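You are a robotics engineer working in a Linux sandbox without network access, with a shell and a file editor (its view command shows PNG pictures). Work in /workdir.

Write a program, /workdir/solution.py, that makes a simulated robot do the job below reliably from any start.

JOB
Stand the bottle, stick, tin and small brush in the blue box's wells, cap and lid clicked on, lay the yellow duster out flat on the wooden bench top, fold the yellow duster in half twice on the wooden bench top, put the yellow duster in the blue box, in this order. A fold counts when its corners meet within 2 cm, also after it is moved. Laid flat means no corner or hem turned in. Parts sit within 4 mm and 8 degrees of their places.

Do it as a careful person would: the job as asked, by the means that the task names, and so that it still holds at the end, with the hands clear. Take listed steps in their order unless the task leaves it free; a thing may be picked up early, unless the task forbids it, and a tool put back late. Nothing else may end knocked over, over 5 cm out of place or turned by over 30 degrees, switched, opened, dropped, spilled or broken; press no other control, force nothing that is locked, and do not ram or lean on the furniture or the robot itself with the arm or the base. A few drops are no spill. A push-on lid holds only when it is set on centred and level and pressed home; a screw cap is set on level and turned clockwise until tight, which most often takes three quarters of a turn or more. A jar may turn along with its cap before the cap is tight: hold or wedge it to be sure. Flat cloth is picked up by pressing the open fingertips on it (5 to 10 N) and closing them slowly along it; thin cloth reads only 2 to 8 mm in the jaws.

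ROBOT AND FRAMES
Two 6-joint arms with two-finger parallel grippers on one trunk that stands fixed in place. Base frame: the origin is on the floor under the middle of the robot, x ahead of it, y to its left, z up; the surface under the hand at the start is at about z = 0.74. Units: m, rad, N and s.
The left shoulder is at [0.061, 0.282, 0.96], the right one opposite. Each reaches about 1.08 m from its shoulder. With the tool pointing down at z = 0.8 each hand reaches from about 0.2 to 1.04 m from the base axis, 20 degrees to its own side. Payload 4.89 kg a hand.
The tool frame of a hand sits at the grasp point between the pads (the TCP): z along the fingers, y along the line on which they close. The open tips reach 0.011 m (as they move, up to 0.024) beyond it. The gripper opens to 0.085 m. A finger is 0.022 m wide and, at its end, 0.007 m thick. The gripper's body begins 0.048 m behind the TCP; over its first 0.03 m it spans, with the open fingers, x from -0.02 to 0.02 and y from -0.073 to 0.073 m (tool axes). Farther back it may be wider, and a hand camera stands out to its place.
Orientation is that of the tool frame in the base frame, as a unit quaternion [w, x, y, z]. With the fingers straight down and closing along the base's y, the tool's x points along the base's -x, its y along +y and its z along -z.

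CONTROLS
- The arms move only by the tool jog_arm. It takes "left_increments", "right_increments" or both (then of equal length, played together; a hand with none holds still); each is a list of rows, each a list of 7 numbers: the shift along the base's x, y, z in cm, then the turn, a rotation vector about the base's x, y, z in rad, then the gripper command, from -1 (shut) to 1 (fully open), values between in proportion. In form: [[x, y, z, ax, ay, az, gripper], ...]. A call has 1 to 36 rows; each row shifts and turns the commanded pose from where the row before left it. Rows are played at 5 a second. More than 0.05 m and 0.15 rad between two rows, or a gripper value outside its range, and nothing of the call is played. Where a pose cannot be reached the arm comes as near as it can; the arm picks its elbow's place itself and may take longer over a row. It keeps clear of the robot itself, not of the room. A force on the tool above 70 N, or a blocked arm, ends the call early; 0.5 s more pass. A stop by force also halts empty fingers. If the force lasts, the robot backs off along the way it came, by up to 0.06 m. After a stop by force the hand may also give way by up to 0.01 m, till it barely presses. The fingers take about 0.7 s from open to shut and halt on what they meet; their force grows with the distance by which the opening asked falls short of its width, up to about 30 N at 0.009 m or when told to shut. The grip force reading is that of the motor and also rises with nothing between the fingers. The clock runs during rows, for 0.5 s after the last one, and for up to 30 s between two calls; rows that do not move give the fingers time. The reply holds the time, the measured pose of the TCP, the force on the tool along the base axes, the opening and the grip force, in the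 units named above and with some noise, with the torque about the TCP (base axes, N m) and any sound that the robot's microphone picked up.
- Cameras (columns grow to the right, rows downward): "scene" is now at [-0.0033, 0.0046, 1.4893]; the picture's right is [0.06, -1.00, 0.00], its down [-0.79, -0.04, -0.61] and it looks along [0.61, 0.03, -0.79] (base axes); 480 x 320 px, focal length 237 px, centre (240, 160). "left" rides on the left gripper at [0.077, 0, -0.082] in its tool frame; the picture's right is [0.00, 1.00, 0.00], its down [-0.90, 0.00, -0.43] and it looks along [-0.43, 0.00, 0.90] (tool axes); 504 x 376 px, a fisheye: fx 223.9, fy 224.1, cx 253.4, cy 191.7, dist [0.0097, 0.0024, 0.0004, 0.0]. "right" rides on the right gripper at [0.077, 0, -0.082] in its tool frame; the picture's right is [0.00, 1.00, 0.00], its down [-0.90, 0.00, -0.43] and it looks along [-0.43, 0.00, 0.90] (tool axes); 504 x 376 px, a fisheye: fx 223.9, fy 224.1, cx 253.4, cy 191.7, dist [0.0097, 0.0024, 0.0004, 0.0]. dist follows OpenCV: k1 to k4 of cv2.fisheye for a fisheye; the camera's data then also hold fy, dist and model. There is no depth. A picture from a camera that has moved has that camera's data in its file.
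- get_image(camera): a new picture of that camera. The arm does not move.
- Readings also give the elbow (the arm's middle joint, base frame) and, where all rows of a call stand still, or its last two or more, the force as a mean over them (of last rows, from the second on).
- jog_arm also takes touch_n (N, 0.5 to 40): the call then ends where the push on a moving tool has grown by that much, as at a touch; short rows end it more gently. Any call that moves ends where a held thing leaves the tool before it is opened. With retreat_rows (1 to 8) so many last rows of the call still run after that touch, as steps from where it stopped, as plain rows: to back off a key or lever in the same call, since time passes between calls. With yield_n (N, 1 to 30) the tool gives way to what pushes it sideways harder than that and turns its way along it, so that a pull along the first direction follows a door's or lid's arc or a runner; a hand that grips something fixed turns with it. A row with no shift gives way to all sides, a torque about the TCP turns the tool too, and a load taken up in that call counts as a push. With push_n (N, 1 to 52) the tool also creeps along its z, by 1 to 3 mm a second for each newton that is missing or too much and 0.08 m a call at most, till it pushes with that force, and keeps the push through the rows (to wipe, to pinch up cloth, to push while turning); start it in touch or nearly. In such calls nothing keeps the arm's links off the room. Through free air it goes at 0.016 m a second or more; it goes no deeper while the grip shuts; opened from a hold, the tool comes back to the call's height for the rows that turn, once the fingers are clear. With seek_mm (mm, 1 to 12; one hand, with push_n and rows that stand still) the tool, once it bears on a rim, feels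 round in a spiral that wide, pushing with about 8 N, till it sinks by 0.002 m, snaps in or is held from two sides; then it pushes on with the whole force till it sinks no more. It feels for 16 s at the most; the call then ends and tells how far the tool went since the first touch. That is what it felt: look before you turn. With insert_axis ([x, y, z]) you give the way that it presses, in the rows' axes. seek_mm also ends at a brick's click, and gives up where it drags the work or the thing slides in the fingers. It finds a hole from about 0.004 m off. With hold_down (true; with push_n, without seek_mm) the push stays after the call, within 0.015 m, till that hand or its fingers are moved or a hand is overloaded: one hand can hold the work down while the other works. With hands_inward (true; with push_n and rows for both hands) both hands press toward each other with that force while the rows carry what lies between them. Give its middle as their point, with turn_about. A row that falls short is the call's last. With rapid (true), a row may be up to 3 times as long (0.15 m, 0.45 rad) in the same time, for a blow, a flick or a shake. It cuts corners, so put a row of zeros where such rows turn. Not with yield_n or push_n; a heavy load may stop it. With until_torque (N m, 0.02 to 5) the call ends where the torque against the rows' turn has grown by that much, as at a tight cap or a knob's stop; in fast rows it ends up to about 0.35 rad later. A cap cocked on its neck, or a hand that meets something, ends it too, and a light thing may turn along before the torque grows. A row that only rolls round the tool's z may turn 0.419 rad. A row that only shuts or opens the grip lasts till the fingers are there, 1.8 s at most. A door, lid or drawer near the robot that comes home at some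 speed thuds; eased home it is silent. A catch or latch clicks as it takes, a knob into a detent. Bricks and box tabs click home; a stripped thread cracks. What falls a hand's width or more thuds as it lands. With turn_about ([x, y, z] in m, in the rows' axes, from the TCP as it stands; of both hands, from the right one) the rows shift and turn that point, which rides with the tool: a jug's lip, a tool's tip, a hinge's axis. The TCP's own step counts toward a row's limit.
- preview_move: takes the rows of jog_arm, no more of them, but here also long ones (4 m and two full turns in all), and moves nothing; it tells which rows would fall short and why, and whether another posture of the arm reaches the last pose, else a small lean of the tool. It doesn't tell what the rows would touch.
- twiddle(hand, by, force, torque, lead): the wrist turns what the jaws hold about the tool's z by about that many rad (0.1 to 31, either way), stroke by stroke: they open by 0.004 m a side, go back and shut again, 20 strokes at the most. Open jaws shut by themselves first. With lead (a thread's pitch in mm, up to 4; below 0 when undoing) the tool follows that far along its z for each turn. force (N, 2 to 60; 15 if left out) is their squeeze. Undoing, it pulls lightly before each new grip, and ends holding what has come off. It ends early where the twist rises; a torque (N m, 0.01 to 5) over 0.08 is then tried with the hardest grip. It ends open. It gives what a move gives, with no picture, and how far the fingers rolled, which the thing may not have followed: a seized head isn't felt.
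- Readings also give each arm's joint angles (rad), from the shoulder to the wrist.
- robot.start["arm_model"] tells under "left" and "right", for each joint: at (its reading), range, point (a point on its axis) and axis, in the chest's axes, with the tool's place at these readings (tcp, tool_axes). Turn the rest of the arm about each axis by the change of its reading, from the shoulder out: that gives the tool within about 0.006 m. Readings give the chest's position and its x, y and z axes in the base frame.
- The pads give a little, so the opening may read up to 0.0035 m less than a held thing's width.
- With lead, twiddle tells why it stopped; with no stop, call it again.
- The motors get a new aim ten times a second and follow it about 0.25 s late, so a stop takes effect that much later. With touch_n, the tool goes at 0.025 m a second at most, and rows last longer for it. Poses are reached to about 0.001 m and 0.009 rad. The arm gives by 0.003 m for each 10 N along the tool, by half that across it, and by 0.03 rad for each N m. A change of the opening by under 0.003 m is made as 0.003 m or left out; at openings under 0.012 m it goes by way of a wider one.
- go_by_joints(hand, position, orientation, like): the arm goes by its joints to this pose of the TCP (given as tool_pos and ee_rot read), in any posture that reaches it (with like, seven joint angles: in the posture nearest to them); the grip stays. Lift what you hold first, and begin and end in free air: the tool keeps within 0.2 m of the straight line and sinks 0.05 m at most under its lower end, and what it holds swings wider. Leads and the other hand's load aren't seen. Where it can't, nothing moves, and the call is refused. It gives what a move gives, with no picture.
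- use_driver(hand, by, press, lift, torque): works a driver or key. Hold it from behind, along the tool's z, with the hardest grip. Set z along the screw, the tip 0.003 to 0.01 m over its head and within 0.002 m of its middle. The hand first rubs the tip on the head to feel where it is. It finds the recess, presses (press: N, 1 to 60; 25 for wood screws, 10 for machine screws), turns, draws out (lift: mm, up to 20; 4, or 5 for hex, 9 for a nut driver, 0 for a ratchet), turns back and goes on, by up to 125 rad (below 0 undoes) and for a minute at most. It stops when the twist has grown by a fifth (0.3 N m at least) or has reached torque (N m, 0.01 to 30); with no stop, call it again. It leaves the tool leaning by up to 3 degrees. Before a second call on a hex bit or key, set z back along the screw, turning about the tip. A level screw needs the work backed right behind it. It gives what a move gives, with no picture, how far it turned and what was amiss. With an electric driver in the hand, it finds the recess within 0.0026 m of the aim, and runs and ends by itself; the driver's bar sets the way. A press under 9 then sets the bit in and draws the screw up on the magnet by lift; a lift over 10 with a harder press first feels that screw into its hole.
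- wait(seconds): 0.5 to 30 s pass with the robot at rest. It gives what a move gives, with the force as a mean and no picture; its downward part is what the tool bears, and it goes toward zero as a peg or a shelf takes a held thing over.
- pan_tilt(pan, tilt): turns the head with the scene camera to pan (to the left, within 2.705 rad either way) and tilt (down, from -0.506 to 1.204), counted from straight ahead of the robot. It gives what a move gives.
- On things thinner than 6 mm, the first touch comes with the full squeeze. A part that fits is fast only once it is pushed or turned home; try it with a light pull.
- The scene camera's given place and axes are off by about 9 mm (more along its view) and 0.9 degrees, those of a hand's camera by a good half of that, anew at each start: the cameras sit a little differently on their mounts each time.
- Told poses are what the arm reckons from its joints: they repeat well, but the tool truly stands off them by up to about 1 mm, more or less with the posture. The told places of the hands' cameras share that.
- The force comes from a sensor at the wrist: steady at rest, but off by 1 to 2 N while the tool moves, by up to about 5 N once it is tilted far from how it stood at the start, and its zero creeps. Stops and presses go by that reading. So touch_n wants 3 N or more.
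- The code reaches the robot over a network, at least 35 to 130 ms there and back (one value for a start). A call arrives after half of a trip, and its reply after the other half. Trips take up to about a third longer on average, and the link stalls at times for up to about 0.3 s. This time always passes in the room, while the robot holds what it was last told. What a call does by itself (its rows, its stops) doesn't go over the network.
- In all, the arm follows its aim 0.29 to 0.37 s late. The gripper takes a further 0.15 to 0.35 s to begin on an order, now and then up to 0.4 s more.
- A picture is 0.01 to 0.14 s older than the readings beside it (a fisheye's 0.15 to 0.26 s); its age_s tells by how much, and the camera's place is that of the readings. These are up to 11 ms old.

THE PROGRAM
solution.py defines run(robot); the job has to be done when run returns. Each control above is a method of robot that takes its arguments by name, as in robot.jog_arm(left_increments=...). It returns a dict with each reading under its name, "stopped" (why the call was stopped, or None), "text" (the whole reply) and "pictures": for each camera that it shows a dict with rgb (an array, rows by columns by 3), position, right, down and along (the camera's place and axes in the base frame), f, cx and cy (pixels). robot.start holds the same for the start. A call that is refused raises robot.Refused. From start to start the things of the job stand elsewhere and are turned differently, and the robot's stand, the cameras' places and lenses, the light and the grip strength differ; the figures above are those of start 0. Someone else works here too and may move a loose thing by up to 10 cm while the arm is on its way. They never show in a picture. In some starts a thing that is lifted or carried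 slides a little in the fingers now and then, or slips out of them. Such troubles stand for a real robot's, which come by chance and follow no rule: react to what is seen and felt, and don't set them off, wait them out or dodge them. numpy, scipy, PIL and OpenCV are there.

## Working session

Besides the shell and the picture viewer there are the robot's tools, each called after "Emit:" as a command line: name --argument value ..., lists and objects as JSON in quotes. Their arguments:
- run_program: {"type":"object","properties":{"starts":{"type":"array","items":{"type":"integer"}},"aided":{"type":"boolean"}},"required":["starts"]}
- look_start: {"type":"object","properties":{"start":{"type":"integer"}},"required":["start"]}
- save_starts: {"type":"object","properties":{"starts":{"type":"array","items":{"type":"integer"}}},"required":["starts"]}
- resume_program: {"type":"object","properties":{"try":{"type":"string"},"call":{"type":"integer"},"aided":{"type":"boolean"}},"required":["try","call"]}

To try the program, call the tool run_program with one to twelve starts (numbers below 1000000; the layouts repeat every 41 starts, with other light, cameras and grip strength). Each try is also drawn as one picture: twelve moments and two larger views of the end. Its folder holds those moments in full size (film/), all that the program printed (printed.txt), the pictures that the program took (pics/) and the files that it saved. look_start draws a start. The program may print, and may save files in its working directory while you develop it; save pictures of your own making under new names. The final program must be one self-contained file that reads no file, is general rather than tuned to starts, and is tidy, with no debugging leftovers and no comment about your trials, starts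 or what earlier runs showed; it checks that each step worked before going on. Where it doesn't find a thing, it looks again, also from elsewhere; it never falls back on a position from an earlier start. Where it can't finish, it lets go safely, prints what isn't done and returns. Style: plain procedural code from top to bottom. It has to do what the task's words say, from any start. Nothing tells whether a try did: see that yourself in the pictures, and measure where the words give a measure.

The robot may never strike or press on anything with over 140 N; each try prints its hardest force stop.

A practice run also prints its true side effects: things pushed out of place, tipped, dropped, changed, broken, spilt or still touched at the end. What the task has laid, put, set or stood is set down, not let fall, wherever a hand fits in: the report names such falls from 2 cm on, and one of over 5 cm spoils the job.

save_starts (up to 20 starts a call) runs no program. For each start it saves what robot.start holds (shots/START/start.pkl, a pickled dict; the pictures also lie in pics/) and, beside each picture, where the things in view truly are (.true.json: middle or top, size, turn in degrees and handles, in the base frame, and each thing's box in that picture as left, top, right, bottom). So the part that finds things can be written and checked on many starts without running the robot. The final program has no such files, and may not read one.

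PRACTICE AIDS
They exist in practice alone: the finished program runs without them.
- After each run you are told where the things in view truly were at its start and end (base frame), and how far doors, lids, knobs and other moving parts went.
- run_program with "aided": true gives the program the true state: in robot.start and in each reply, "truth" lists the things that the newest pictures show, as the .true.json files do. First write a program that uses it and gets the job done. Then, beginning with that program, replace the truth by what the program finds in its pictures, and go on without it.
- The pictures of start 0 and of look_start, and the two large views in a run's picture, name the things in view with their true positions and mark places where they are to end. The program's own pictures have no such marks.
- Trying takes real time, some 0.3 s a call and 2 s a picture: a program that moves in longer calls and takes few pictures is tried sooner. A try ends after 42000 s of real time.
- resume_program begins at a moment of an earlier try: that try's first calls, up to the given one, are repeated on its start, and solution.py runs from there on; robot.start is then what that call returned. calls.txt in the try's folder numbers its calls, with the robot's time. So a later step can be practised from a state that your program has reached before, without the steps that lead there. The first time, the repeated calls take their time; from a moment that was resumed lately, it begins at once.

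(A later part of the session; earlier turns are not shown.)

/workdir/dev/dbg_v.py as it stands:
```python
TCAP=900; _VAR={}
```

```bash
cd /workdir/dev && ./build.sh dbg.py dbg_cloth.py dbg_var.py dbg_v.py && python3 smoke.py 0 39 2>&1 | tail -15; cat dbg.py; cat p4_hands.py
```

```text
1664 ../solution.py
IN BOX spread 196
0 ok, time 287
IN BOX spread 196
39 ok, time 286


# ---- development wrapper (never part of the final program)
import pickle as _pk, time as _tm
_LOG=[]; _T={}; _F=open('say.txt','w')
_print=print
def print(*a,**k):
    _print(*a,**k)
    if not k: _print(*a,file=_F,flush=True)
class _Spy:
    def __init__(s,r): s.r=r; s.start=r.start; s.Refused=r.Refused; s.n=0; s.note(r.start)
    def note(s,r):
        for t in r.get('truth') or []: _T[t['name']]=t
    def __getattr__(s,k):
        f=getattr(s.r,k)
        def g(**kw):
            r=f(**kw); s.note(r); s.n+=1
            if k=='get_image':
                h=kw['camera']; import inspect
                e=dict(call=s.n,tag='/'.join(x.function for x in inspect.stack(0)[1:5] if x.function not in('look','run','_run','<module>')),hand=h,pic=r['pictures'][h],truth=dict(_T),fresh=[t['name'] for t in r.get('truth') or []],
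                       st=_pk.loads(_pk.dumps({k:v for k,v in vars(st).items() if k not in('robot','reply')})))
                if h in HANDS: e.update(pos=tool_position(h),rot=tool_rotation(h).as_matrix(),opening=opening(h))
                _LOG.append(e)
            elif k!='preview_move':
                if r.get('stopped') and 'changed by as much' not in r['stopped']: print('  [%d] STOP'%s.n,r['stopped'][:90])
                if 'out of reach' in r['text']: print('  [%d] SHORT'%s.n,r['text'][r['text'].index('out of reach')-11:][:170].replace(', approached as far as the arm can','').replace('\n',' '))
                for l in r['text'].splitlines():
                    if l.startswith('heard') and 'snap' not in l: print('  [%d]'%s.n,l)
            return r
        return g
def say(*a): print('[%d %.0fs p%d]'%(st.robot.n,st.reply['time_s'],len(_LOG)-1),*[np.round(x,4).tolist() if isinstance(x,(np.ndarray,float)) else x for x in a],file=_F,flush=True)
def trace(name,show=lambda a,r:()):
    f=globals()[name]
    def g(*a,**k):
        r=f(*a,**k); say(name,*show(a,r)); return r
    globals()[name]=g
_TN={'bottle':'cleaner bottle','stick':'filler stick','tin':'wax tin','brush':'seam brush','cap':'bottle cap','lid':'tin lid'}
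def _err(n,p): return (1000*(np.array(p)-_T[_TN[n]]['centre'])[:2]).round(1) if _TN[n] in _T else None
_run=run
def run(robot):
    try: _run(_Spy(robot))
    finally: _pk.dump(_LOG,open('log.pkl','wb'))


# ---------------------------------------------------------------- keeping clear and looking

def gripper_balls(position, yaw, lean, width):
    """Balls (x, y, z, radius) that cover the fingers, the gripper's body and the camera."""
    tip = tip_length(width)
    balls = [(x, side * (width / 2 + 0.004), tip - back, 0.004)
             for side in (-1, 1) for x in (-0.007, 0.007) for back in (0.004, 0.014, 0.026)]
    balls += [(0, side * (width / 2 + 0.014), tip - 0.045, 0.014) for side in (-1, 1)]
    balls += [(0, y, -0.068, 0.022) for y in (-0.05, -0.025, 0, 0.025, 0.05)]
    balls = np.array(balls + [(0, 0, -0.115, 0.042), (*CAMERA_AT, 0.028)])
    balls[:, :3] = position + attitude(yaw, lean).apply(balls[:, :3])
    return balls


def load_balls(hand, position, yaw, lean):
    """Small balls round the foot of the part that the hand holds."""
    if st.load[hand] is None:
        return np.zeros((0, 4))
    name, offset, turn = st.load[hand]
    points = position + attitude(yaw, lean).apply(offset + turn.apply(rim(PARTS[name].size, 0.0, 12)[0]))
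    return np.c_[points, np.full(len(points), 0.002)]


def posts(*leaving_out):
    """Upright cylinders (x, y, radius, top) that stand for all things on the bench."""
    box = grid_points(st.box, st.box_yaw, *np.subtract(BOX, 0.006), 0.0124).reshape(-1, 3)
    things = [np.c_[box[:, :2], np.zeros((len(box), 2)) + [0.007, TABLE + FOAM]]] * ("box" not in leaving_out)
    things += [[[*place[:2], np.linalg.norm(PARTS[name].size), place[2] + PARTS[name].height]]
               for name, (place, _) in st.places.items() if name not in leaving_out]
    things += [np.c_[points, np.zeros((len(points), 2)) + [0.003, top]]
               for name, (points, top) in st.patches.items() if name not in leaving_out]
    return np.concatenate(things + [np.zeros((1, 4))])


def clearance(balls, cylinders):
    aside = np.hypot(*(balls[:, None, :2] - cylinders[:, :2]).transpose(2, 0, 1)) - cylinders[:, 2]
    above = balls[:, 2:3] - cylinders[:, 3]
    return float(np.min(np.hypot(np.maximum(aside, 0), np.maximum(above, 0)) - balls[:, 3:]))


def settle(hand, position, yaw, lean=NO_LEAN, step=0.045, **options):
    """Go straight to a pose and make up for what is missing; returns why the move stopped, or None."""
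    for _ in range(3):
        stopped = travel({hand: [(position, yaw, lean)]}, step, **options)
        if stopped or np.linalg.norm(tool_position(hand) - position) < 0.0006:
            return stopped
    if np.linalg.norm(tool_position(hand) - position) > 0.004:
        raise Trouble("the %s hand did not get to %s" % (hand, np.round(position, 2)))
    return None


def way_over(hand, position, yaw, lean):
    """A path to this pose that passes over the things on the bench, but no higher than it must."""
    start, (start_yaw, start_lean) = tool_position(hand), yaw_and_lean(tool_rotation(hand))
    ends = np.array([np.r_[start, unwound(hand, start, start_yaw), start_lean],
                     np.r_[position, unwound(hand, position, yaw), lean]])
    cylinders = posts(st.load[hand] and st.load[hand][0])
    for z in np.arange(min(*ends[:, 2], 1.04), 1.05, 0.01):
        ends[:, 2] = np.maximum(ends[:, 2], z)
        poses = [(p[:3], p[3], p[4:]) for p in np.linspace(*ends, 4 + int(flat_distance(start, position) / 0.02))]
        if all(clearance(np.r_[gripper_balls(*p, opening(hand)), load_balls(hand, *p)], cylinders) > 0.012
               for p in poses):
            break
    return [poses[0], poses[-1], (position, yaw, lean)]


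def park(hand):
    if np.linalg.norm(tool_position(hand) - PARK[hand]) > 0.02:
        for _ in range(2):
            travel({hand: way_over(hand, PARK[hand], 0.0, NO_LEAN)})
            if np.linalg.norm(tool_position(hand) - PARK[hand]) < 0.02:
                break


def approach(hand, position, yaw, lean=NO_LEAN, step=0.045):
    """Bring one hand to a pose in free air."""
    stopped = travel({hand: way_over(hand, position, yaw, lean)}, step)
    if not stopped and np.linalg.norm(tool_position(hand) - position) > 0.002:
        stopped = settle(hand, position, yaw, lean, step)
    if stopped:
        raise Trouble(stopped)


def go(hand, position, yaw, lean=NO_LEAN, step=0.045):
    """Bring one hand to a pose in free air, with the other one out of its way."""
    park(HANDS[hand == "left"])
    approach(hand, position, yaw, lean, step)


def hand_view(hand, picture):
    """The view of a picture just taken; the open gripper in it tells how the camera sits."""
    if opening(hand) > 0.084 and len(st.mounts[hand]) < 5:
        st.mounts[hand].append(find_mount(make_view(picture, np.zeros(3), np.eye(3), np.zeros(6))))
    best = max(quality for _, quality in st.mounts[hand])
    mount = np.mean([mount for mount, quality in st.mounts[hand] if quality > 0.8 * best], 0)
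    axes = tool_rotation(hand).as_matrix()
    return make_view(picture, tool_position(hand) + axes @ CAMERA_AT, axes @ CAMERA_AXES, mount)


def look(hand):
    play({hand: still_rows(hand, 1)})
    return add_tints(hand_view(hand, st.robot.get_image(camera=hand)["pictures"][hand]), bench_points(0.015))


def shown_by_all(views, colour, points):
    """Which points have this colour in every view that shows them."""
    values = np.array([sample(likeness(view, colour), project(view, points), np.nan) for view in views])
    return np.any(values > 0.4, 0) & ~np.any(values < 0.15, 0)


def first_look():
    """Find the box and the bench top roughly, with the head's camera."""
    picture = st.robot.start["pictures"]["scene"]
    ahead = grid_points(np.array([0.7, 0.0, TABLE]), 0.0, 0.45, 0.5, 0.015)
    for pan in (0.0, 0.5, -0.5, None):
        axes = np.array([picture["right"], picture["down"], picture["along"]]).T
        view = add_tints(make_view(picture, np.array(picture["position"]), axes, np.zeros(6)), ahead)
        if find_box([view], ahead):
            add_tints(view, grid_points(st.box, st.box_yaw, 0.3, 0.3, 0.01))
            if find_bench([view], in_box(-0.3, -BENCH_WIDTH / 2, 0.0), st.box_yaw, 0.3):
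                return
        if pan is not None:
            travel({hand: [(PARK[hand], 0.0, NO_LEAN)] for hand in HANDS})
            keep(st.robot.pan_tilt(pan=pan, tilt=0.9))
            picture = st.robot.get_image(camera="scene")["pictures"]["scene"]
    raise Trouble("the blue box on its bench was not found")


def look_round():
    """Pictures of the work place from above; each round is taken from slightly other places."""
    views = []
    aside = 0.03 * heading(2.4 * st.rounds) * (st.rounds > 0)
    st.rounds += 1
    for hand, u, v in LOOKOUTS:
        position = on_bench(u, v, 1.02) + aside
        lean = least_lean(hand, position, st.bench_yaw, most=0.5)
        if lean is not None:
            st.grip[hand] = 1.0
            go(hand, position, st.bench_yaw, lean)
            views.append(look(hand))
    return views


def survey():
    """Find the bench, the box, the duster and the parts that are still loose."""
    views = look_round()
    if st.rounds == 1:
        find_bench(views, st.bench_corner, st.bench_yaw, 0.06)
    if not find_box(views, bench_points(0.012)):
        raise Trouble("the blue box was not found")
    fit_box(min(views, key=lambda view: np.linalg.norm(view.position - st.box)))
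    places = on_ground(bench_points(0.004).reshape(-1, 3))
    st.places = {name: (seat(name), st.box_yaw) for name in st.done}
    for name in ("stick", "cap", "tin", "brush", "lid", "bottle"):
        if name not in st.done:
            taken = [place for place, _ in st.places.values()] + st.mistakes[name][-2:]
            free = np.all([np.hypot(*(places - place)[:, :2].T) > 0.024 for place in taken + [np.zeros(3)]], 0)
            place, yaw, score = find_part(views, name, places[free])
            if score > 0.12:
                st.places[name] = place, yaw
    points = bench_points(0.006).reshape(-1, 3) + 0.02 * UP
    green = points[shown_by_all(views, GREEN, points)]
    if "cap" in st.places:
        green = green[np.hypot(*(green - st.places["cap"][0])[:, :2].T) > 0.035]
    st.patches = {"duster": (points[shown_by_all(views, YELLOW, points)][:, :2], TABLE + 0.055),
                  "tray": (green[:, :2], TABLE + 0.026)}
```

Emit:
run_program --starts '[0,1,2,3,5,10,13,18,26,32,39,40]' --aided true

```text
start 0: the program ran to its end; ended at 814 s after 414 calls; force stops 0; side effects: none; picture: runs/047_start0/film.png
truly, at the start (base frame, m): cleaner bottle middle [0.538, 0.165, 0.79], turned -14.0 degrees; filler stick middle [0.855, -0.075, 0.769], turned 116.0 degrees; wax tin middle [0.64, 0.012, 0.759], turned -47.0 degrees; seam brush middle [0.957, 0.1, 0.757], turned 68.0 degrees; bottle cap middle [0.581, 0.09, 0.753], turned -45.0 degrees; tin lid middle [0.828, 0.036, 0.745], turned -30.0 degrees; yellow duster middle [0.667, 0.14, 0.759], its own corners [[0.689, 0.196, 0.75], [0.762, 0.181, 0.745], [0.595, 0.08, 0.741], [0.57, 0.142, 0.741]], 26% lying open; wooden bench top top [1.064, -0.308, 0.74], turned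 -45.0 degrees; blue box top [0.471, -0.047, 0.744], turned -45.0 degrees; green tray middle [0.636, -0.325, 0.752], turned -45.0 degrees; care kit box middle [0.499, -0.074, 0.756], turned -45.0 degrees
truly, at the end (base frame, m): cleaner bottle middle [0.636, -0.098, 0.804], turned 46.0 degrees; filler stick middle [0.599, -0.134, 0.783], turned 146.0 degrees; wax tin middle [0.56, -0.174, 0.773], turned 74.0 degrees; seam brush middle [0.518, -0.215, 0.771], turned -45.0 degrees; bottle cap middle [0.636, -0.098, 0.846], turned 15.0 degrees; tin lid middle [0.56, -0.174, 0.79], turned 31.0 degrees; yellow duster middle [0.472, -0.049, 0.747], its own corners [[0.468, 0.055, 0.745], [0.478, 0.06, 0.746], [0.472, 0.051, 0.755], [0.479, 0.05, 0.745]], 27% lying open; wooden bench top top [1.064, -0.308, 0.74], turned -45.0 degrees; blue box top [0.471, -0.047, 0.744], turned -45.0 degrees; green tray middle [0.636, -0.325, 0.752], turned -45.0 degrees
cap: the duster lay on the cap
IN BOX spread 14

start 1: the program ran to its end; ended at 681 s after 371 calls; force stops 0; side effects: none; picture: runs/047_start1/film.png
truly, at the start (base frame, m): cleaner bottle middle [0.847, -0.181, 0.79], turned -179.0 degrees; filler stick middle [0.767, -0.067, 0.769], turned 86.0 degrees; wax tin middle [0.643, -0.044, 0.759], turned -47.0 degrees; seam brush middle [0.768, -0.149, 0.757], turned 54.0 degrees; bottle cap middle [0.836, -0.016, 0.753], turned -96.0 degrees; tin lid middle [0.72, -0.106, 0.745], turned -52.0 degrees; yellow duster middle [0.666, 0.069, 0.758], its own corners [[0.689, 0.125, 0.75], [0.762, 0.111, 0.744], [0.594, 0.008, 0.741], [0.57, 0.071, 0.741]], 25% lying open; wooden bench top top [1.064, -0.378, 0.74], turned -45.0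 degrees; blue box top [0.471, -0.118, 0.744], turned -45.0 degrees; green tray middle [0.636, -0.396, 0.752], turned -45.0 degrees; care kit box middle [0.499, -0.145, 0.756], turned -45.0 degrees
truly, at the end (base frame, m): cleaner bottle middle [0.637, -0.171, 0.804], turned -135.0 degrees; filler stick middle [0.601, -0.206, 0.783], turned 161.0 degrees; wax tin middle [0.56, -0.246, 0.773], turned 98.0 degrees; seam brush middle [0.519, -0.289, 0.771], turned -45.0 degrees; bottle cap middle [0.637, -0.171, 0.846], turned -36.0 degrees; tin lid middle [0.56, -0.246, 0.79], turned 38.0 degrees; yellow duster middle [0.472, -0.116, 0.748], its own corners [[0.481, -0.013, 0.745], [0.488, -0.01, 0.747], [0.456, -0.018, 0.748], [0.472, -0.006, 0.745]], 25% lying open; wooden bench top top [1.064, -0.378, 0.74], turned -45.0 degrees; blue box top [0.473, -0.12, 0.744], turned -45.0 degrees; green tray middle [0.636, -0.396, 0.752], turned -45.0 degrees; care kit box middle [0.5, -0.147, 0.756], turned -45.0 degrees
  [171] STOP stopped in row 6 (left hand): the held thing left the tool; the commanded pose is now the 
lid: it slipped out of the fingers
  [292] SHORT  left hand out of reach: row 6 (row 6: joint 3 at its end (1 is at the shoulder); short by 0.006 m and 0.0 rad) right_tool_pos: [0.7475,
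IN BOX spread 33

start 2: the program ran to its end; ended at 474 s after 245 calls; force stops 1, the hardest at 70 N; side effects: none; picture: runs/047_start2/film.png
truly, at the start (base frame, m): cleaner bottle middle [0.597, 0.216, 0.79], turned -53.0 degrees; filler stick middle [0.89, 0.126, 0.769], turned -162.0 degrees; wax tin middle [0.71, 0.031, 0.759], turned -15.0 degrees; seam brush middle [0.829, -0.189, 0.757], turned 104.0 degrees; bottle cap middle [0.617, 0.126, 0.753], turned -45.0 degrees; tin lid middle [0.919, 0.04, 0.745], turned 136.0 degrees; yellow duster middle [0.703, 0.175, 0.758], its own corners [[0.724, 0.231, 0.75], [0.797, 0.217, 0.745], [0.631, 0.114, 0.741], [0.606, 0.177, 0.741]], 26% lying open; wooden bench top top [1.1, -0.272, 0.74], turned -45.0 degrees; blue box top [0.507, -0.012, 0.744], turned -45.0 degrees; care kit box middle [0.534, -0.039, 0.756], turned -45.0 degrees; green tray middle [0.672, -0.29, 0.752], turned -45.0 degrees
truly, at the end (base frame, m): cleaner bottle middle [0.671, -0.063, 0.804], turned 8.0 degrees; filler stick middle [0.635, -0.099, 0.783], turned -101.0 degrees; wax tin middle [0.596, -0.137, 0.773], turned 60.0 degrees; seam brush middle [0.867, -0.178, 0.753], turned 110.0 degrees; bottle cap middle [0.617, 0.126, 0.753], turned -45.0 degrees; tin lid middle [0.919, 0.04, 0.745], turned 136.0 degrees; yellow duster middle [0.703, 0.175, 0.758], its own corners [[0.724, 0.231, 0.75], [0.797, 0.217, 0.745], [0.631, 0.114, 0.741], [0.606, 0.177, 0.741]], 26% lying open; wooden bench top top [1.1, -0.272, 0.74], turned -45.0 degrees; blue box top [0.507, -0.012, 0.744], turned -45.0 degrees; green tray middle [0.672, -0.29, 0.752], turned -45.0 degrees
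  [103] STOP stopped in row 5 (right hand): the held thing left the tool; the commanded pose is now the
brush: it slipped out of the fingers
  [136] STOP stopped in row 1 (right hand): the held thing left the tool; the commanded pose is now the
brush: it slipped out of the fingers
brush: the part is not in the right hand
  [192] STOP stopped in row 1 (right hand): the force on the tool passed its limit at 70 N (the reading
brush: the part is not in the right hand
brush: the fingers met something on their way to the brush
  [243] STOP stopped in row 1 (right hand): the held thing left the tool; the commanded pose is now the
brush: it slipped out of the fingers
Not done: the brush is not in the box

start 3: the program ran to its end; ended at 837 s after 400 calls; force stops 0; side effects: none; picture: runs/047_start3/film.png
truly, at the start (base frame, m): cleaner bottle middle [0.558, 0.1, 0.79], turned -55.0 degrees; filler stick middle [0.712, -0.04, 0.769], turned -98.0 degrees; wax tin middle [0.833, 0.028, 0.759], turned -64.0 degrees; seam brush middle [0.781, -0.229, 0.757], turned -124.0 degrees; bottle cap middle [0.965, 0.135, 0.753], turned 58.0 degrees; tin lid middle [0.639, 0.192, 0.745], turned 114.0 degrees; yellow duster middle [0.702, 0.104, 0.757], its own corners [[0.724, 0.16, 0.75], [0.797, 0.146, 0.744], [0.629, 0.045, 0.741], [0.605, 0.107, 0.741]], 26% lying open; wooden bench top top [1.1, -0.343, 0.74], turned -45.0 degrees; blue box top [0.507, -0.082, 0.744], turned -45.0 degrees; green tray middle [0.672, -0.36, 0.752], turned -45.0 degrees; care kit box middle [0.534, -0.109, 0.756], turned -45.0 degrees
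truly, at the end (base frame, m): cleaner bottle middle [0.676, -0.137, 0.804], turned 22.0 degrees; filler stick middle [0.639, -0.172, 0.783], turned -25.0 degrees; wax tin middle [0.598, -0.209, 0.773], turned 16.0 degrees; seam brush middle [0.556, -0.251, 0.771], turned 133.0 degrees; bottle cap middle [0.676, -0.137, 0.846], turned 94.0 degrees; tin lid middle [0.598, -0.209, 0.79], turned -171.0 degrees; yellow duster middle [0.511, -0.083, 0.747], its own corners [[0.512, 0.026, 0.745], [0.505, 0.013, 0.752], [0.528, 0.017, 0.748], [0.506, 0.024, 0.746]], 26% lying open; wooden bench top top [1.1, -0.343, 0.74], turned -45.0 degrees; blue box top [0.512, -0.082, 0.744], turned -46.0 degrees; green tray middle [0.672, -0.36, 0.752], turned -45.0 degrees
cap: the cap is not where it was
  [321] SHORT  left hand out of reach: row 5 (row 5: joint 3 at its end (1 is at the shoulder); short by 0.013 m and 0.0 rad) right_tool_pos: [0.7847,
IN BOX spread 24

start 5: the program ran to its end; ended at 911 s after 422 calls; force stops 0; side effects: duster is still touched; picture: runs/047_start5/film.png
truly, at the start (base frame, m): cleaner bottle middle [0.88, 0.007, 0.79], turned -112.0 degrees; filler stick middle [0.581, 0.223, 0.769], turned 16.0 degrees; wax tin middle [0.64, 0.021, 0.759], turned -37.0 degrees; seam brush middle [0.816, 0.138, 0.757], turned 113.0 degrees; bottle cap middle [0.761, -0.177, 0.753], turned -145.0 degrees; tin lid middle [0.819, -0.069, 0.745], turned -42.0 degrees; yellow duster middle [0.666, 0.14, 0.758], its own corners [[0.689, 0.196, 0.75], [0.762, 0.182, 0.744], [0.594, 0.081, 0.741], [0.569, 0.142, 0.741]], 26% lying open; wooden bench top top [1.064, -0.307, 0.74], turned -45.0 degrees; blue box top [0.471,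 -0.047, 0.744], turned -45.0 degrees; green tray middle [0.636, -0.325, 0.752], turned -45.0 degrees; care kit box middle [0.499, -0.074, 0.756], turned -45.0 degrees
truly, at the end (base frame, m): cleaner bottle middle [0.636, -0.097, 0.804], turned -51.0 degrees; filler stick middle [0.599, -0.134, 0.783], turned 58.0 degrees; wax tin middle [0.56, -0.173, 0.773], turned 82.0 degrees; seam brush middle [0.519, -0.216, 0.771], turned 135.0 degrees; bottle cap middle [0.636, -0.097, 0.846], turned -115.0 degrees; tin lid middle [0.56, -0.173, 0.79], turned 34.0 degrees; yellow duster middle [0.739, 0.296, 0.758], its own corners [[0.732, 0.332, 0.757], [0.724, 0.252, 0.745], [0.775, 0.124, 0.756], [0.756, 0.295, 0.75]], 28% lying open; wooden bench top top [1.064, -0.307, 0.74], turned -45.0 degrees; blue box top [0.471, -0.047, 0.744], turned -45.0 degrees; care kit box middle [0.499, -0.074, 0.756], turned -45.0 degrees
duster: the corners of the fold do not meet
duster: the hands do not hold two neighbouring corners
  [405] SHORT  left hand out of reach: row 3 (row 3: joint 3 at its end (1 is at the shoulder); short by 0.014 m and 0.0 rad) right_tool_pos: [0.7903,
time cap

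start 10: the program ran to its end; ended at 651 s after 341 calls; force stops 0; side effects: none; picture: runs/047_start10/film.png
truly, at the start (base frame, m): cleaner bottle middle [0.548, 0.176, 0.79], turned -42.0 degrees; filler stick middle [0.755, -0.18, 0.769], turned -65.0 degrees; wax tin middle [0.709, 0.051, 0.759], turned -56.0 degrees; seam brush middle [1.03, 0.12, 0.757], turned -90.0 degrees; bottle cap middle [0.687, 0.3, 0.753], turned -42.0 degrees; tin lid middle [0.859, -0.028, 0.745], turned 31.0 degrees; yellow duster middle [0.702, 0.175, 0.757], its own corners [[0.724, 0.231, 0.75], [0.797, 0.217, 0.744], [0.629, 0.116, 0.741], [0.605, 0.178, 0.741]], 26% lying open; wooden bench top top [1.1, -0.272, 0.74], turned -45.0 degrees; blue box top [0.507, -0.012, 0.744], turned -45.0 degrees; care kit box middle [0.534, -0.039, 0.756], turned -45.0 degrees; green tray middle [0.672, -0.29, 0.752], turned -45.0 degrees
truly, at the end (base frame, m): cleaner bottle middle [0.674, -0.063, 0.804], turned 13.0 degrees; filler stick middle [0.637, -0.098, 0.783], turned -35.0 degrees; wax tin middle [0.597, -0.136, 0.773], turned 71.0 degrees; seam brush middle [0.558, -0.18, 0.771], turned -44.0 degrees; bottle cap middle [0.674, -0.063, 0.846], turned 61.0 degrees; tin lid middle [0.597, -0.136, 0.79], turned 59.0 degrees; yellow duster middle [0.505, -0.02, 0.751], its own corners [[0.511, 0.08, 0.746], [0.514, 0.083, 0.745], [0.498, 0.082, 0.75], [0.515, 0.086, 0.748]], 25% lying open; wooden bench top top [1.1, -0.272, 0.74], turned -45.0 degrees; blue box top [0.509, -0.012, 0.744], turned -45.0 degrees; green tray middle [0.672, -0.29, 0.752], turned -45.0 degrees
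  [132] STOP stopped in row 13 (left hand): it sank and bears again, or is held from two sides; the com
IN BOX spread 18

start 13: the program ran to its end; ended at 646 s after 334 calls; force stops 0; side effects: none; picture: runs/047_start13/film.png
truly, at the start (base frame, m): cleaner bottle middle [0.48, 0.116, 0.79], turned -97.0 degrees; filler stick middle [0.649, -0.08, 0.769], turned 32.0 degrees; wax tin middle [0.769, 0.101, 0.759], turned 51.0 degrees; seam brush middle [0.683, -0.026, 0.757], turned 1.0 degrees; bottle cap middle [0.552, 0.162, 0.753], turned -112.0 degrees; tin lid middle [0.771, -0.266, 0.745], turned -127.0 degrees; yellow duster middle [0.631, 0.104, 0.757], its own corners [[0.654, 0.16, 0.75], [0.726, 0.146, 0.744], [0.559, 0.045, 0.741], [0.534, 0.107, 0.741]], 26% lying open; wooden bench top top [1.029, -0.343, 0.74], turned -45.0 degrees; blue box top [0.436, -0.082, 0.744], turned -45.0 degrees; green tray middle [0.601, -0.361, 0.752], turned -45.0 degrees; care kit box middle [0.463, -0.11, 0.756], turned -45.0 degrees
truly, at the end (base frame, m): cleaner bottle middle [0.601, -0.133, 0.804], turned -36.0 degrees; filler stick middle [0.564, -0.17, 0.783], turned 167.0 degrees; wax tin middle [0.526, -0.207, 0.773], turned 110.0 degrees; seam brush middle [0.482, -0.252, 0.771], turned -45.0 degrees; bottle cap middle [0.601, -0.133, 0.846], turned -22.0 degrees; tin lid middle [0.526, -0.207, 0.79], turned -81.0 degrees; yellow duster middle [0.435, -0.086, 0.748], its own corners [[0.398, 0.01, 0.748], [0.438, 0.026, 0.746], [0.443, 0.014, 0.746], [0.447, 0.019, 0.747]], 27% lying open; wooden bench top top [1.029, -0.343, 0.74], turned -45.0 degrees; blue box top [0.436, -0.082, 0.744], turned -45.0 degrees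; green tray middle [0.601, -0.361, 0.752], turned -45.0 degrees
IN BOX spread 50

start 18: the program ran to its end; ended at 903 s after 463 calls; force stops 0; side effects: none; picture: runs/047_start18/film.png
truly, at the start (base frame, m): cleaner bottle middle [0.601, 0.134, 0.79], turned -35.0 degrees; filler stick middle [0.926, -0.094, 0.769], turned -58.0 degrees; wax tin middle [0.827, -0.173, 0.759], turned 163.0 degrees; seam brush middle [0.911, 0.081, 0.757], turned 27.0 degrees; bottle cap middle [0.652, 0.091, 0.753], turned -45.0 degrees; tin lid middle [0.74, 0.013, 0.745], turned -54.0 degrees; yellow duster middle [0.738, 0.14, 0.758], its own corners [[0.76, 0.196, 0.75], [0.832, 0.182, 0.745], [0.666, 0.078, 0.741], [0.641, 0.142, 0.741]], 26% lying open; wooden bench top top [1.135, -0.307, 0.74], turned -45.0 degrees; blue box top [0.542, -0.047, 0.744], turned -45.0 degrees; green tray middle [0.707, -0.325, 0.752], turned -45.0 degrees; care kit box middle [0.569, -0.074, 0.756], turned -45.0 degrees
truly, at the end (base frame, m): cleaner bottle middle [0.706, -0.098, 0.804], turned 25.0 degrees; filler stick middle [0.67, -0.133, 0.783], turned -27.0 degrees; wax tin middle [0.632, -0.174, 0.773], turned -168.0 degrees; seam brush middle [0.59, -0.217, 0.772], turned -45.0 degrees; bottle cap middle [0.706, -0.098, 0.846], turned 15.0 degrees; tin lid middle [0.632, -0.174, 0.79], turned 65.0 degrees; yellow duster middle [0.542, -0.051, 0.748], its own corners [[0.561, 0.062, 0.745], [0.537, 0.049, 0.748], [0.538, 0.05, 0.746], [0.518, 0.047, 0.745]], 28% lying open; wooden bench top top [1.135, -0.307, 0.74], turned -45.0 degrees; blue box top [0.542, -0.047, 0.744], turned -45.0 degrees; green tray middle [0.707, -0.325,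 0.752], turned -45.0 degrees
brush: the brush is not where it was
cap: the duster lay on the cap
duster: the hands do not hold two neighbouring corners
  [275] SHORT  left hand out of reach: row 1 (row 1: joint 3 at its end (1 is at the shoulder); short by 0.007 m and 0.0 rad) right_tool_pos: [0.7822,
  [384] SHORT  left hand out of reach: row 5 (row 5: joint 3 at its end (1 is at the shoulder); short by 0.013 m and 0.0 rad) right_tool_pos: [0.8207,
IN BOX spread 46

start 26: the program ran to its end; ended at 911 s after 437 calls; force stops 0; side effects: none; picture: runs/047_start26/film.png
truly, at the start (base frame, m): cleaner bottle middle [0.577, 0.207, 0.79], turned -41.0 degrees; filler stick middle [0.796, -0.139, 0.769], turned -92.0 degrees; wax tin middle [0.616, -0.016, 0.759], turned -47.0 degrees; seam brush middle [0.671, -0.185, 0.757], turned 140.0 degrees; bottle cap middle [1.032, 0.063, 0.753], turned 94.0 degrees; tin lid middle [0.743, -0.008, 0.745], turned 13.0 degrees; yellow duster middle [0.631, 0.104, 0.757], its own corners [[0.654, 0.16, 0.75], [0.726, 0.146, 0.744], [0.559, 0.045, 0.741], [0.534, 0.107, 0.741]], 26% lying open; wooden bench top top [1.029, -0.343, 0.74], turned -45.0 degrees; blue box top [0.436, -0.082, 0.744], turned -45.0 degrees; care kit box middle [0.463, -0.11, 0.756], turned -45.0 degrees; green tray middle [0.601, -0.361, 0.752], turned -45.0 degrees
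truly, at the end (base frame, m): cleaner bottle middle [0.601, -0.134, 0.804], turned 27.0 degrees; filler stick middle [0.564, -0.17, 0.783], turned -61.0 degrees; wax tin middle [0.526, -0.21, 0.773], turned 73.0 degrees; seam brush middle [0.483, -0.252, 0.771], turned -45.0 degrees; bottle cap middle [0.601, -0.134, 0.846], turned 149.0 degrees; tin lid middle [0.526, -0.21, 0.79], turned 73.0 degrees; yellow duster middle [0.639, 0.173, 0.744], its own corners [[0.64, 0.273, 0.749], [0.622, 0.274, 0.745], [0.636, 0.278, 0.741], [0.628, 0.276, 0.745]], 26% lying open; wooden bench top top [1.029, -0.343, 0.74], turned -45.0 degrees; blue box top [0.436, -0.083, 0.744], turned -45.0 degrees; green tray middle [0.601, -0.361, 0.752], turned -45.0 degrees; care kit box middle [0.463, -0.11, 0.756], turned -45.0 degrees
  [217] STOP stopped in row 5 (right hand): the held thing left the tool; the commanded pose is now the
duster: it slipped out of the fingers
  [281] SHORT  left hand out of reach: row 17 (row 17: joint 3 at its end (1 is at the shoulder); short by 0.005 m and 0.0 rad) right_tool_pos: [0.699
duster: the hands do not hold two neighbouring corners
  [283] SHORT  left hand out of reach: row 1 (row 1: joint 3 at its end (1 is at the shoulder); short by 0.019 m and 0.0 rad) right_tool_pos: [0.7001,
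time cap

start 32: the program ran to its end; ended at 847 s after 418 calls; force stops 0; side effects: none; picture: runs/047_start32/film.png
truly, at the start (base frame, m): cleaner bottle middle [0.528, 0.125, 0.79], turned 125.0 degrees; filler stick middle [0.809, -0.014, 0.769], turned 104.0 degrees; wax tin middle [0.919, 0.035, 0.759], turned 154.0 degrees; seam brush middle [0.729, -0.137, 0.757], turned -137.0 degrees; bottle cap middle [0.589, 0.051, 0.753], turned -44.0 degrees; tin lid middle [0.663, 0.006, 0.745], turned -35.0 degrees; yellow duster middle [0.666, 0.14, 0.758], its own corners [[0.689, 0.196, 0.75], [0.762, 0.181, 0.744], [0.595, 0.082, 0.741], [0.569, 0.142, 0.741]], 26% lying open; wooden bench top top [1.064, -0.307, 0.74], turned -45.0 degrees; blue box top [0.471, -0.047, 0.744], turned -45.0 degrees; green tray middle [0.636, -0.325, 0.752], turned -45.0 degrees; care kit box middle [0.499, -0.074, 0.756], turned -45.0 degrees
truly, at the end (base frame, m): cleaner bottle middle [0.637, -0.098, 0.804], turned -174.0 degrees; filler stick middle [0.6, -0.134, 0.783], turned 164.0 degrees; wax tin middle [0.562, -0.171, 0.773], turned -146.0 degrees; seam brush middle [0.518, -0.215, 0.771], turned 135.0 degrees; bottle cap middle [0.637, -0.098, 0.846], turned 0.0 degrees; tin lid middle [0.562, -0.171, 0.79], turned 40.0 degrees; yellow duster middle [0.473, -0.052, 0.747], its own corners [[0.471, 0.056, 0.745], [0.474, 0.056, 0.745], [0.466, 0.046, 0.748], [0.498, 0.045, 0.745]], 26% lying open; wooden bench top top [1.064, -0.307, 0.74], turned -45.0 degrees; blue box top [0.472, -0.047, 0.744], turned -45.0 degrees; green tray middle [0.636, -0.325, 0.752], turned -45.0 degrees
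cap: the duster lay on the cap
  [237] STOP stopped in row 5 (right hand): the held thing left the tool; the commanded pose is now the
duster: it slipped out of the fingers
IN BOX spread 32

start 39: the program ran to its end; ended at 912 s after 433 calls; force stops 0; side effects: none; picture: runs/047_start39/film.png
truly, at the start (base frame, m): cleaner bottle middle [0.828, -0.15, 0.79], turned -136.0 degrees; filler stick middle [0.918, -0.148, 0.769], turned 134.0 degrees; wax tin middle [0.727, -0.044, 0.759], turned -52.0 degrees; seam brush middle [0.983, -0.078, 0.757], turned -44.0 degrees; bottle cap middle [0.654, 0.14, 0.753], turned 6.0 degrees; tin lid middle [0.864, -0.076, 0.745], turned 19.0 degrees; yellow duster middle [0.737, 0.069, 0.758], its own corners [[0.76, 0.125, 0.75], [0.832, 0.111, 0.744], [0.665, 0.01, 0.741], [0.64, 0.072, 0.741]], 26% lying open; wooden bench top top [1.135, -0.378, 0.74], turned -45.0 degrees; blue box top [0.542, -0.118, 0.744], turned -45.0 degrees; green tray middle [0.707, -0.396, 0.752], turned -45.0 degrees; care kit box middle [0.569, -0.145, 0.756], turned -45.0 degrees
truly, at the end (base frame, m): cleaner bottle middle [0.709, -0.171, 0.804], turned -105.0 degrees; filler stick middle [0.672, -0.206, 0.783], turned 168.0 degrees; wax tin middle [0.632, -0.244, 0.773], turned 76.0 degrees; seam brush middle [0.592, -0.288, 0.771], turned -45.0 degrees; bottle cap middle [0.709, -0.171, 0.846], turned 66.0 degrees; tin lid middle [0.632, -0.244, 0.79], turned 49.0 degrees; yellow duster middle [0.757, 0.118, 0.742], its own corners [[0.922, 0.062, 0.741], [0.916, 0.062, 0.744], [0.697, 0.272, 0.734], [0.701, 0.276, 0.722]], 50% lying open; wooden bench top top [1.135, -0.378, 0.74], turned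 -45.0 degrees; blue box top [0.545, -0.12, 0.744], turned -45.0 degrees; green tray middle [0.707, -0.396, 0.752], turned -45.0 degrees
  [49] STOP stopped in row 6 (right hand): the held thing left the tool; the commanded pose is now the
stick: it slipped out of the fingers
  [158] STOP stopped in row 12 (left hand): it sank and bears again, or is held from two sides; the com
  [252] STOP stopped in row 5 (right hand): the held thing left the tool; the commanded pose is now the
duster: it slipped out of the fingers
  [404] SHORT  left hand out of reach: row 5 (row 5: joint 3 at its end (1 is at the shoulder); short by 0.013 m and 0.0 rad) right_tool_pos: [0.8181,
time cap

start 40: the program ran to its end; ended at 733 s after 387 calls; force stops 0; side effects: none; picture: runs/047_start40/film.png
truly, at the start (base frame, m): cleaner bottle middle [0.808, -0.133, 0.79], turned -158.0 degrees; filler stick middle [0.742, -0.217, 0.769], turned -78.0 degrees; wax tin middle [0.806, 0.092, 0.759], turned -58.0 degrees; seam brush middle [0.83, -0.036, 0.757], turned 27.0 degrees; bottle cap middle [0.684, 0.048, 0.753], turned -80.0 degrees; tin lid middle [0.73, -0.003, 0.745], turned -42.0 degrees; yellow duster middle [0.702, 0.174, 0.757], its own corners [[0.724, 0.231, 0.75], [0.797, 0.217, 0.744], [0.629, 0.116, 0.741], [0.605, 0.178, 0.741]], 27% lying open; wooden bench top top [1.1, -0.272, 0.74], turned -45.0 degrees; blue box top [0.507, -0.012, 0.744], turned -45.0 degrees; care kit box middle [0.534, -0.039, 0.756], turned -45.0 degrees; green tray middle [0.672, -0.29, 0.752], turned -45.0 degrees
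truly, at the end (base frame, m): cleaner bottle middle [0.672, -0.062, 0.804], turned -129.0 degrees; filler stick middle [0.635, -0.098, 0.783], turned -34.0 degrees; wax tin middle [0.596, -0.137, 0.773], turned 46.0 degrees; seam brush middle [0.554, -0.18, 0.771], turned -45.0 degrees; bottle cap middle [0.672, -0.062, 0.846], turned 40.0 degrees; tin lid middle [0.596, -0.137, 0.79], turned 4.0 degrees; yellow duster middle [0.513, -0.01, 0.748], its own corners [[0.501, 0.1, 0.745], [0.506, 0.09, 0.746], [0.518, 0.089, 0.747], [0.483, 0.092, 0.745]], 27% lying open; wooden bench top top [1.1, -0.272, 0.74], turned -45.0 degrees; blue box top [0.507, -0.012, 0.744], turned -45.0 degrees; green tray middle [0.672, -0.29, 0.752], turned -45.0 degrees
tin: the tin is not where it was
  [308] SHORT  left hand out of reach: row 6 (row 6: joint 3 at its end (1 is at the shoulder); short by 0.012 m and 0.0 rad) right_tool_pos: [0.787, 
IN BOX spread 35
```

```bash
cd /workdir/runs && for s in 0 1 3 10; do echo "=== $s"; awk '/pre-release_edge|clamp_edge/ && !f {f=1; for(i=NR-6;i<NR;i++) print a[i]} {a[NR]=$0} f' 047_start$s/say.txt | grep -v shape_of | cut -c1-210; done
```

```text
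=== 0
[308 610s p46] see_duster  1 394 1 | 22 691 1 | 329 670 1 | 308 358 4 open 0.97
[316 623s p47] see_duster  -15 371 -8 | -9 678 -3 | 297 666 1 | 294 359 4 open 0.97
[324 636s p48] see_duster  -16 369 -12 | -12 675 -11 | 290 666 1 | 290 359 4 open 0.96
[330 649s p50] clamp_edge tips -3 651 2 op 1.6 F [-1, 0, 1] / -2 391 6 op 2.0 F [1, 0, 3] -4 370 11 | -18 673 10 | 289 660 1 | 269 349 4 open 0.95
[333 654s p52] pre-release_edge tips 273 641 13 op 1.6 F [0, 0, 0] / 266 385 12 op 2.0 F [-2, 2, 4] 266 364 18 | 273 662 30 | 288 660 1 | 292 352 4 open 0.48
[340 670s p53] see_duster  302 359 6 | 291 665 2 | 288 660 1 | 293 352 3 open 0.49
[348 686s p54] see_duster  339 558 2 | 34 555 3 | 38 553 1 | 348 542 3 open 0.5
[356 700s p55] see_duster  288 559 2 | -19 559 1 | -11 556 -9 | 299 545 4 open 0.5
[364 713s p56] see_duster  281 553 2 | -23 559 -4 | -14 557 -11 | 292 544 4 open 0.5
[370 726s p58] clamp_edge tips -4 533 5 op 2.0 F [0, -2, 8] / -3 428 3 op 12.4 F [-1, 0, -2] 280 552 2 | -25 555 16 | -19 554 12 | 290 543 4 open 0.5
[373 731s p60] pre-release_edge tips 263 526 15 op 2.0 F [0, 0, 1] / 261 431 17 op 12.0 F [-2, 0, 2] 288 554 2 | 264 548 37 | 264 547 33 | 292 543 2 open 0.24
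[380 746s p61] see_duster  287 556 1 | 298 553 2 | 291 550 11 | 292 543 1 open 0.26
[388 762s p62] see_duster  27 544 1 | 30 555 2 | 30 545 11 | 40 550 1 open 0.26
[396 774s p63] see_duster  -20 549 -1 | -16 560 1 | -19 549 11 | -6 553 1 open 0.25
[402 787s p65] clamp_edge tips -2 533 5 op 3.2 F [1, -1, 9] / -3 426 7 op 4.4 F [2, 0, 7] -19 548 12 | -17 559 13 | -19 550 15 | -7 552 6 open 0.25
[406 798s p67] pre-release_edge tips 101 218 24 op 3.2 F [-1, -1, 3] / 102 111 23 op 3.2 F [-1, 1, 0] 93 234 39 | 94 244 38 | 93 235 40 | 98 237 27 open 0.23
[413 811s p68] see_duster  71 234 5 | 75 245 6 | 77 234 15 | 83 239 5 open 0.27
IN BOX spread 14
=== 1
[265 477s p39] see_duster  -8 387 -62 | -10 684 -59 | 245 679 1 | 245 364 1 open 0.8
[273 490s p40] see_duster  17 381 6 | 19 684 1 | 328 679 1 | 328 364 1 open 0.98
[281 503s p41] see_duster  -16 370 -7 | -14 679 -11 | 292 673 1 | 294 362 1 open 0.98
[287 516s p43] clamp_edge tips -3 652 3 op 1.6 F [2, 0, 4] / -2 394 2 op 1.6 F [1, 1, 0] -7 371 14 | -15 679 7 | 292 673 1 | 292 360 1 open 0.97
[290 521s p45] pre-release_edge tips 275 645 12 op 1.6 F [0, 0, -1] / 268 387 13 op 1.6 F [0, 1, 0] 269 367 29 | 280 670 23 | 292 673 1 | 293 359 1 open 0.5
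  [292] SHORT  left hand out of reach: row 6 (row 6: joint 3 at its end (1 is at the shoulder); short by 0.006 m and 0.0 rad) right_tool_pos: [0.7475,
[297 535s p46] see_duster  283 363 2 | 292 673 2 | 292 673 1 | 293 360 1 open 0.5
[305 552s p47] see_duster  340 552 2 | 40 557 2 | 39 561 1 | 346 561 1 open 0.49
[313 565s p48] see_duster  293 549 2 | -18 556 -1 | -15 561 -8 | 299 557 1 open 0.5
[321 578s p49] see_duster  285 555 2 | -27 553 -8 | -21 561 -12 | 291 563 1 open 0.52
[327 591s p51] clamp_edge tips -3 533 4 op 2.1 F [3, 0, 7] / -2 430 7 op 2.1 F [3, -1, 8] 282 555 2 | -28 553 17 | -25 561 10 | 289 563 1 open 0.52
[330 596s p53] pre-release_edge tips 266 536 17 op 2.3 F [-3, 1, 3] / 251 432 13 op 2.1 F [1, 2, 2] 297 556 1 | 267 556 43 | 265 564 40 | 296 563 1 open 0.26
[337 611s p54] see_duster  303 555 1 | 311 552 3 | 300 562 5 | 303 562 1 open 0.27
[345 628s p55] see_duster  40 565 1 | 41 572 2 | 23 544 4 | 33 564 1 open 0.27
[353 640s p56] see_duster  -12 563 1 | -11 569 2 | -29 541 1 | -17 561 -5 open 0.27
[359 653s p58] clamp_edge tips -2 532 6 op 3.2 F [4, -1, 10] / -2 432 9 op 3.7 F [4, -1, 12] -12 561 9 | -11 568 12 | -27 541 19 | -18 559 9 open 0.26
[363 664s p60] pre-release_edge tips 100 214 23 op 2.8 F [0, 0, 0] / 99 113 21 op 2.8 F [1, 1, 0] 92 244 29 | 97 250 31 | 88 223 48 | 89 241 36 open 0.23
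[370 677s p61] see_duster  79 245 5 | 82 252 7 | 65 224 8 | 68 244 5 open 0.25
IN BOX spread 33
=== 3
[294 633s p44] see_duster  248 371 7 | 245 677 1 | -10 670 -61 | -6 368 -61 open 0.81
[302 647s p45] see_duster  326 365 7 | 324 674 1 | 18 671 4 | 13 370 1 open 0.97
[310 660s p46] see_duster  293 369 7 | 294 674 1 | -15 674 -3 | -15 367 -10 open 0.96
[316 674s p48] clamp_edge tips -3 650 3 op 1.5 F [2, 0, 4] / -3 388 3 op 1.5 F [1, -1, -1] 293 369 7 | 294 673 1 | -15 672 9 | -10 368 17 open 0.96
[319 679s p50] pre-release_edge tips 281 648 13 op 1.5 F [0, 0, 1] / 272 396 13 op 1.5 F [1, 0, -1] 293 369 6 | 297 674 1 | 281 669 28 | 272 377 32 open 0.5
  [321] SHORT  left hand out of reach: row 5 (row 5: joint 3 at its end (1 is at the shoulder); short by 0.013 m and 0.0 rad) right_tool_pos: [0.7847,
[326 694s p51] see_duster  294 369 1 | 296 674 1 | 296 670 2 | 294 372 2 open 0.5
[334 711s p52] see_duster  340 557 1 | 31 555 1 | 35 548 2 | 335 558 1 open 0.49
[342 724s p53] see_duster  297 555 1 | -14 557 -9 | -15 551 -3 | 291 557 1 open 0.5
[350 737s p54] see_duster  289 558 1 | -17 556 -17 | -19 548 -13 | 280 562 1 open 0.5
[356 750s p56] clamp_edge tips -3 530 4 op 1.9 F [3, -1, 8] / -2 430 7 op 1.9 F [3, -3, 8] 286 556 1 | -24 554 14 | -23 548 14 | 277 560 1 open 0.48
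[359 755s p58] pre-release_edge tips 259 533 16 op 1.9 F [-2, -1, 0] / 256 430 13 op 1.9 F [2, 3, 2] 287 561 1 | 258 557 41 | 260 550 38 | 279 565 1 open 0.25
[366 770s p59] see_duster  287 563 1 | 287 555 8 | 292 549 5 | 278 567 1 open 0.26
[374 786s p60] see_duster  33 560 1 | 33 546 8 | 48 564 5 | 29 552 1 open 0.26
[382 798s p61] see_duster  -16 555 -3 | -17 541 8 | -1 559 4 | -19 548 -3 open 0.27
[388 810s p63] clamp_edge tips -2 534 5 op 3.0 F [3, -1, 11] / -1 427 8 op 4.2 F [4, -3, 9] -15 553 11 | -19 540 14 | -3 558 8 | -21 546 14 open 0.25
[392 821s p65] pre-release_edge tips 103 223 24 op 2.7 F [1, 0, 3] / 101 116 22 op 3.0 F [2, -1, 3] 95 243 37 | 94 230 41 | 104 248 26 | 94 236 41 open 0.23
[399 834s p66] see_duster  73 243 5 | 77 229 12 | 90 248 8 | 70 238 6 open 0.26
IN BOX spread 24
=== 10
[243 467s p35] see_duster  23 379 7 | 321 366 1 | 327 678 1 | 23 677 8 open 0.95
[251 480s p36] see_duster  -15 368 6 | 292 363 2 | 289 671 1 | -18 671 3 open 0.97
[259 492s p37] see_duster  -22 366 -7 | 285 361 2 | 284 670 1 | -22 671 -2 open 0.96
[265 504s p39] clamp_edge tips -3 647 5 op 1.6 F [1, -2, 3] / -3 390 7 op 1.6 F [2, -1, 7] -17 373 27 | 285 361 1 | 284 670 1 | -20 671 14 open 0.96
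[268 509s p41] pre-release_edge tips 262 641 11 op 1.6 F [-1, 0, 0] / 266 386 11 op 1.6 F [-1, 1, 3] 266 372 37 | 298 359 2 | 285 670 1 | 262 666 31 open 0.5
[275 523s p42] see_duster  292 362 3 | 299 359 1 | 285 670 1 | 292 666 3 open 0.5
[283 539s p43] see_duster  337 553 2 | 344 555 1 | 30 554 1 | 38 557 3 open 0.49
[291 552s p44] see_duster  287 557 2 | 294 558 1 | -22 555 -6 | -18 556 1 open 0.5
[297 564s p46] clamp_edge tips -3 530 3 op 2.0 F [2, -1, 1] / -2 429 7 op 2.3 F [3, 0, 6] 284 555 2 | 292 557 1 | -19 555 12 | -15 556 11 open 0.48
[300 569s p48] pre-release_edge tips 272 534 17 op 2.0 F [-2, 0, 0] / 274 432 15 op 2.0 F [0, 1, 2] 289 557 2 | 293 559 1 | 272 558 36 | 274 560 31 open 0.24
[307 583s p49] see_duster  289 557 2 | 293 559 1 | 299 560 2 | 297 562 2 open 0.25
[315 599s p50] see_duster  43 557 2 | 40 561 1 | 28 549 3 | 38 566 2 open 0.26
[323 610s p51] see_duster  -5 552 2 | -7 556 0 | -20 545 4 | -9 561 3 open 0.27
[329 624s p53] clamp_edge tips -3 536 5 op 3.2 F [2, -2, 4] / -2 428 9 op 3.6 F [3, -1, 10] -8 551 6 | -8 554 6 | -22 545 14 | -10 559 12 open 0.26
[333 634s p55] pre-release_edge tips 102 214 25 op 2.9 F [0, 0, 0] / 101 106 22 op 3.2 F [0, 1, 2] 100 230 29 | 99 233 29 | 94 224 42 | 101 239 32 open 0.22
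[340 648s p56] see_duster  84 231 6 | 84 235 5 | 73 223 10 | 82 238 8 open 0.25
IN BOX spread 18
```

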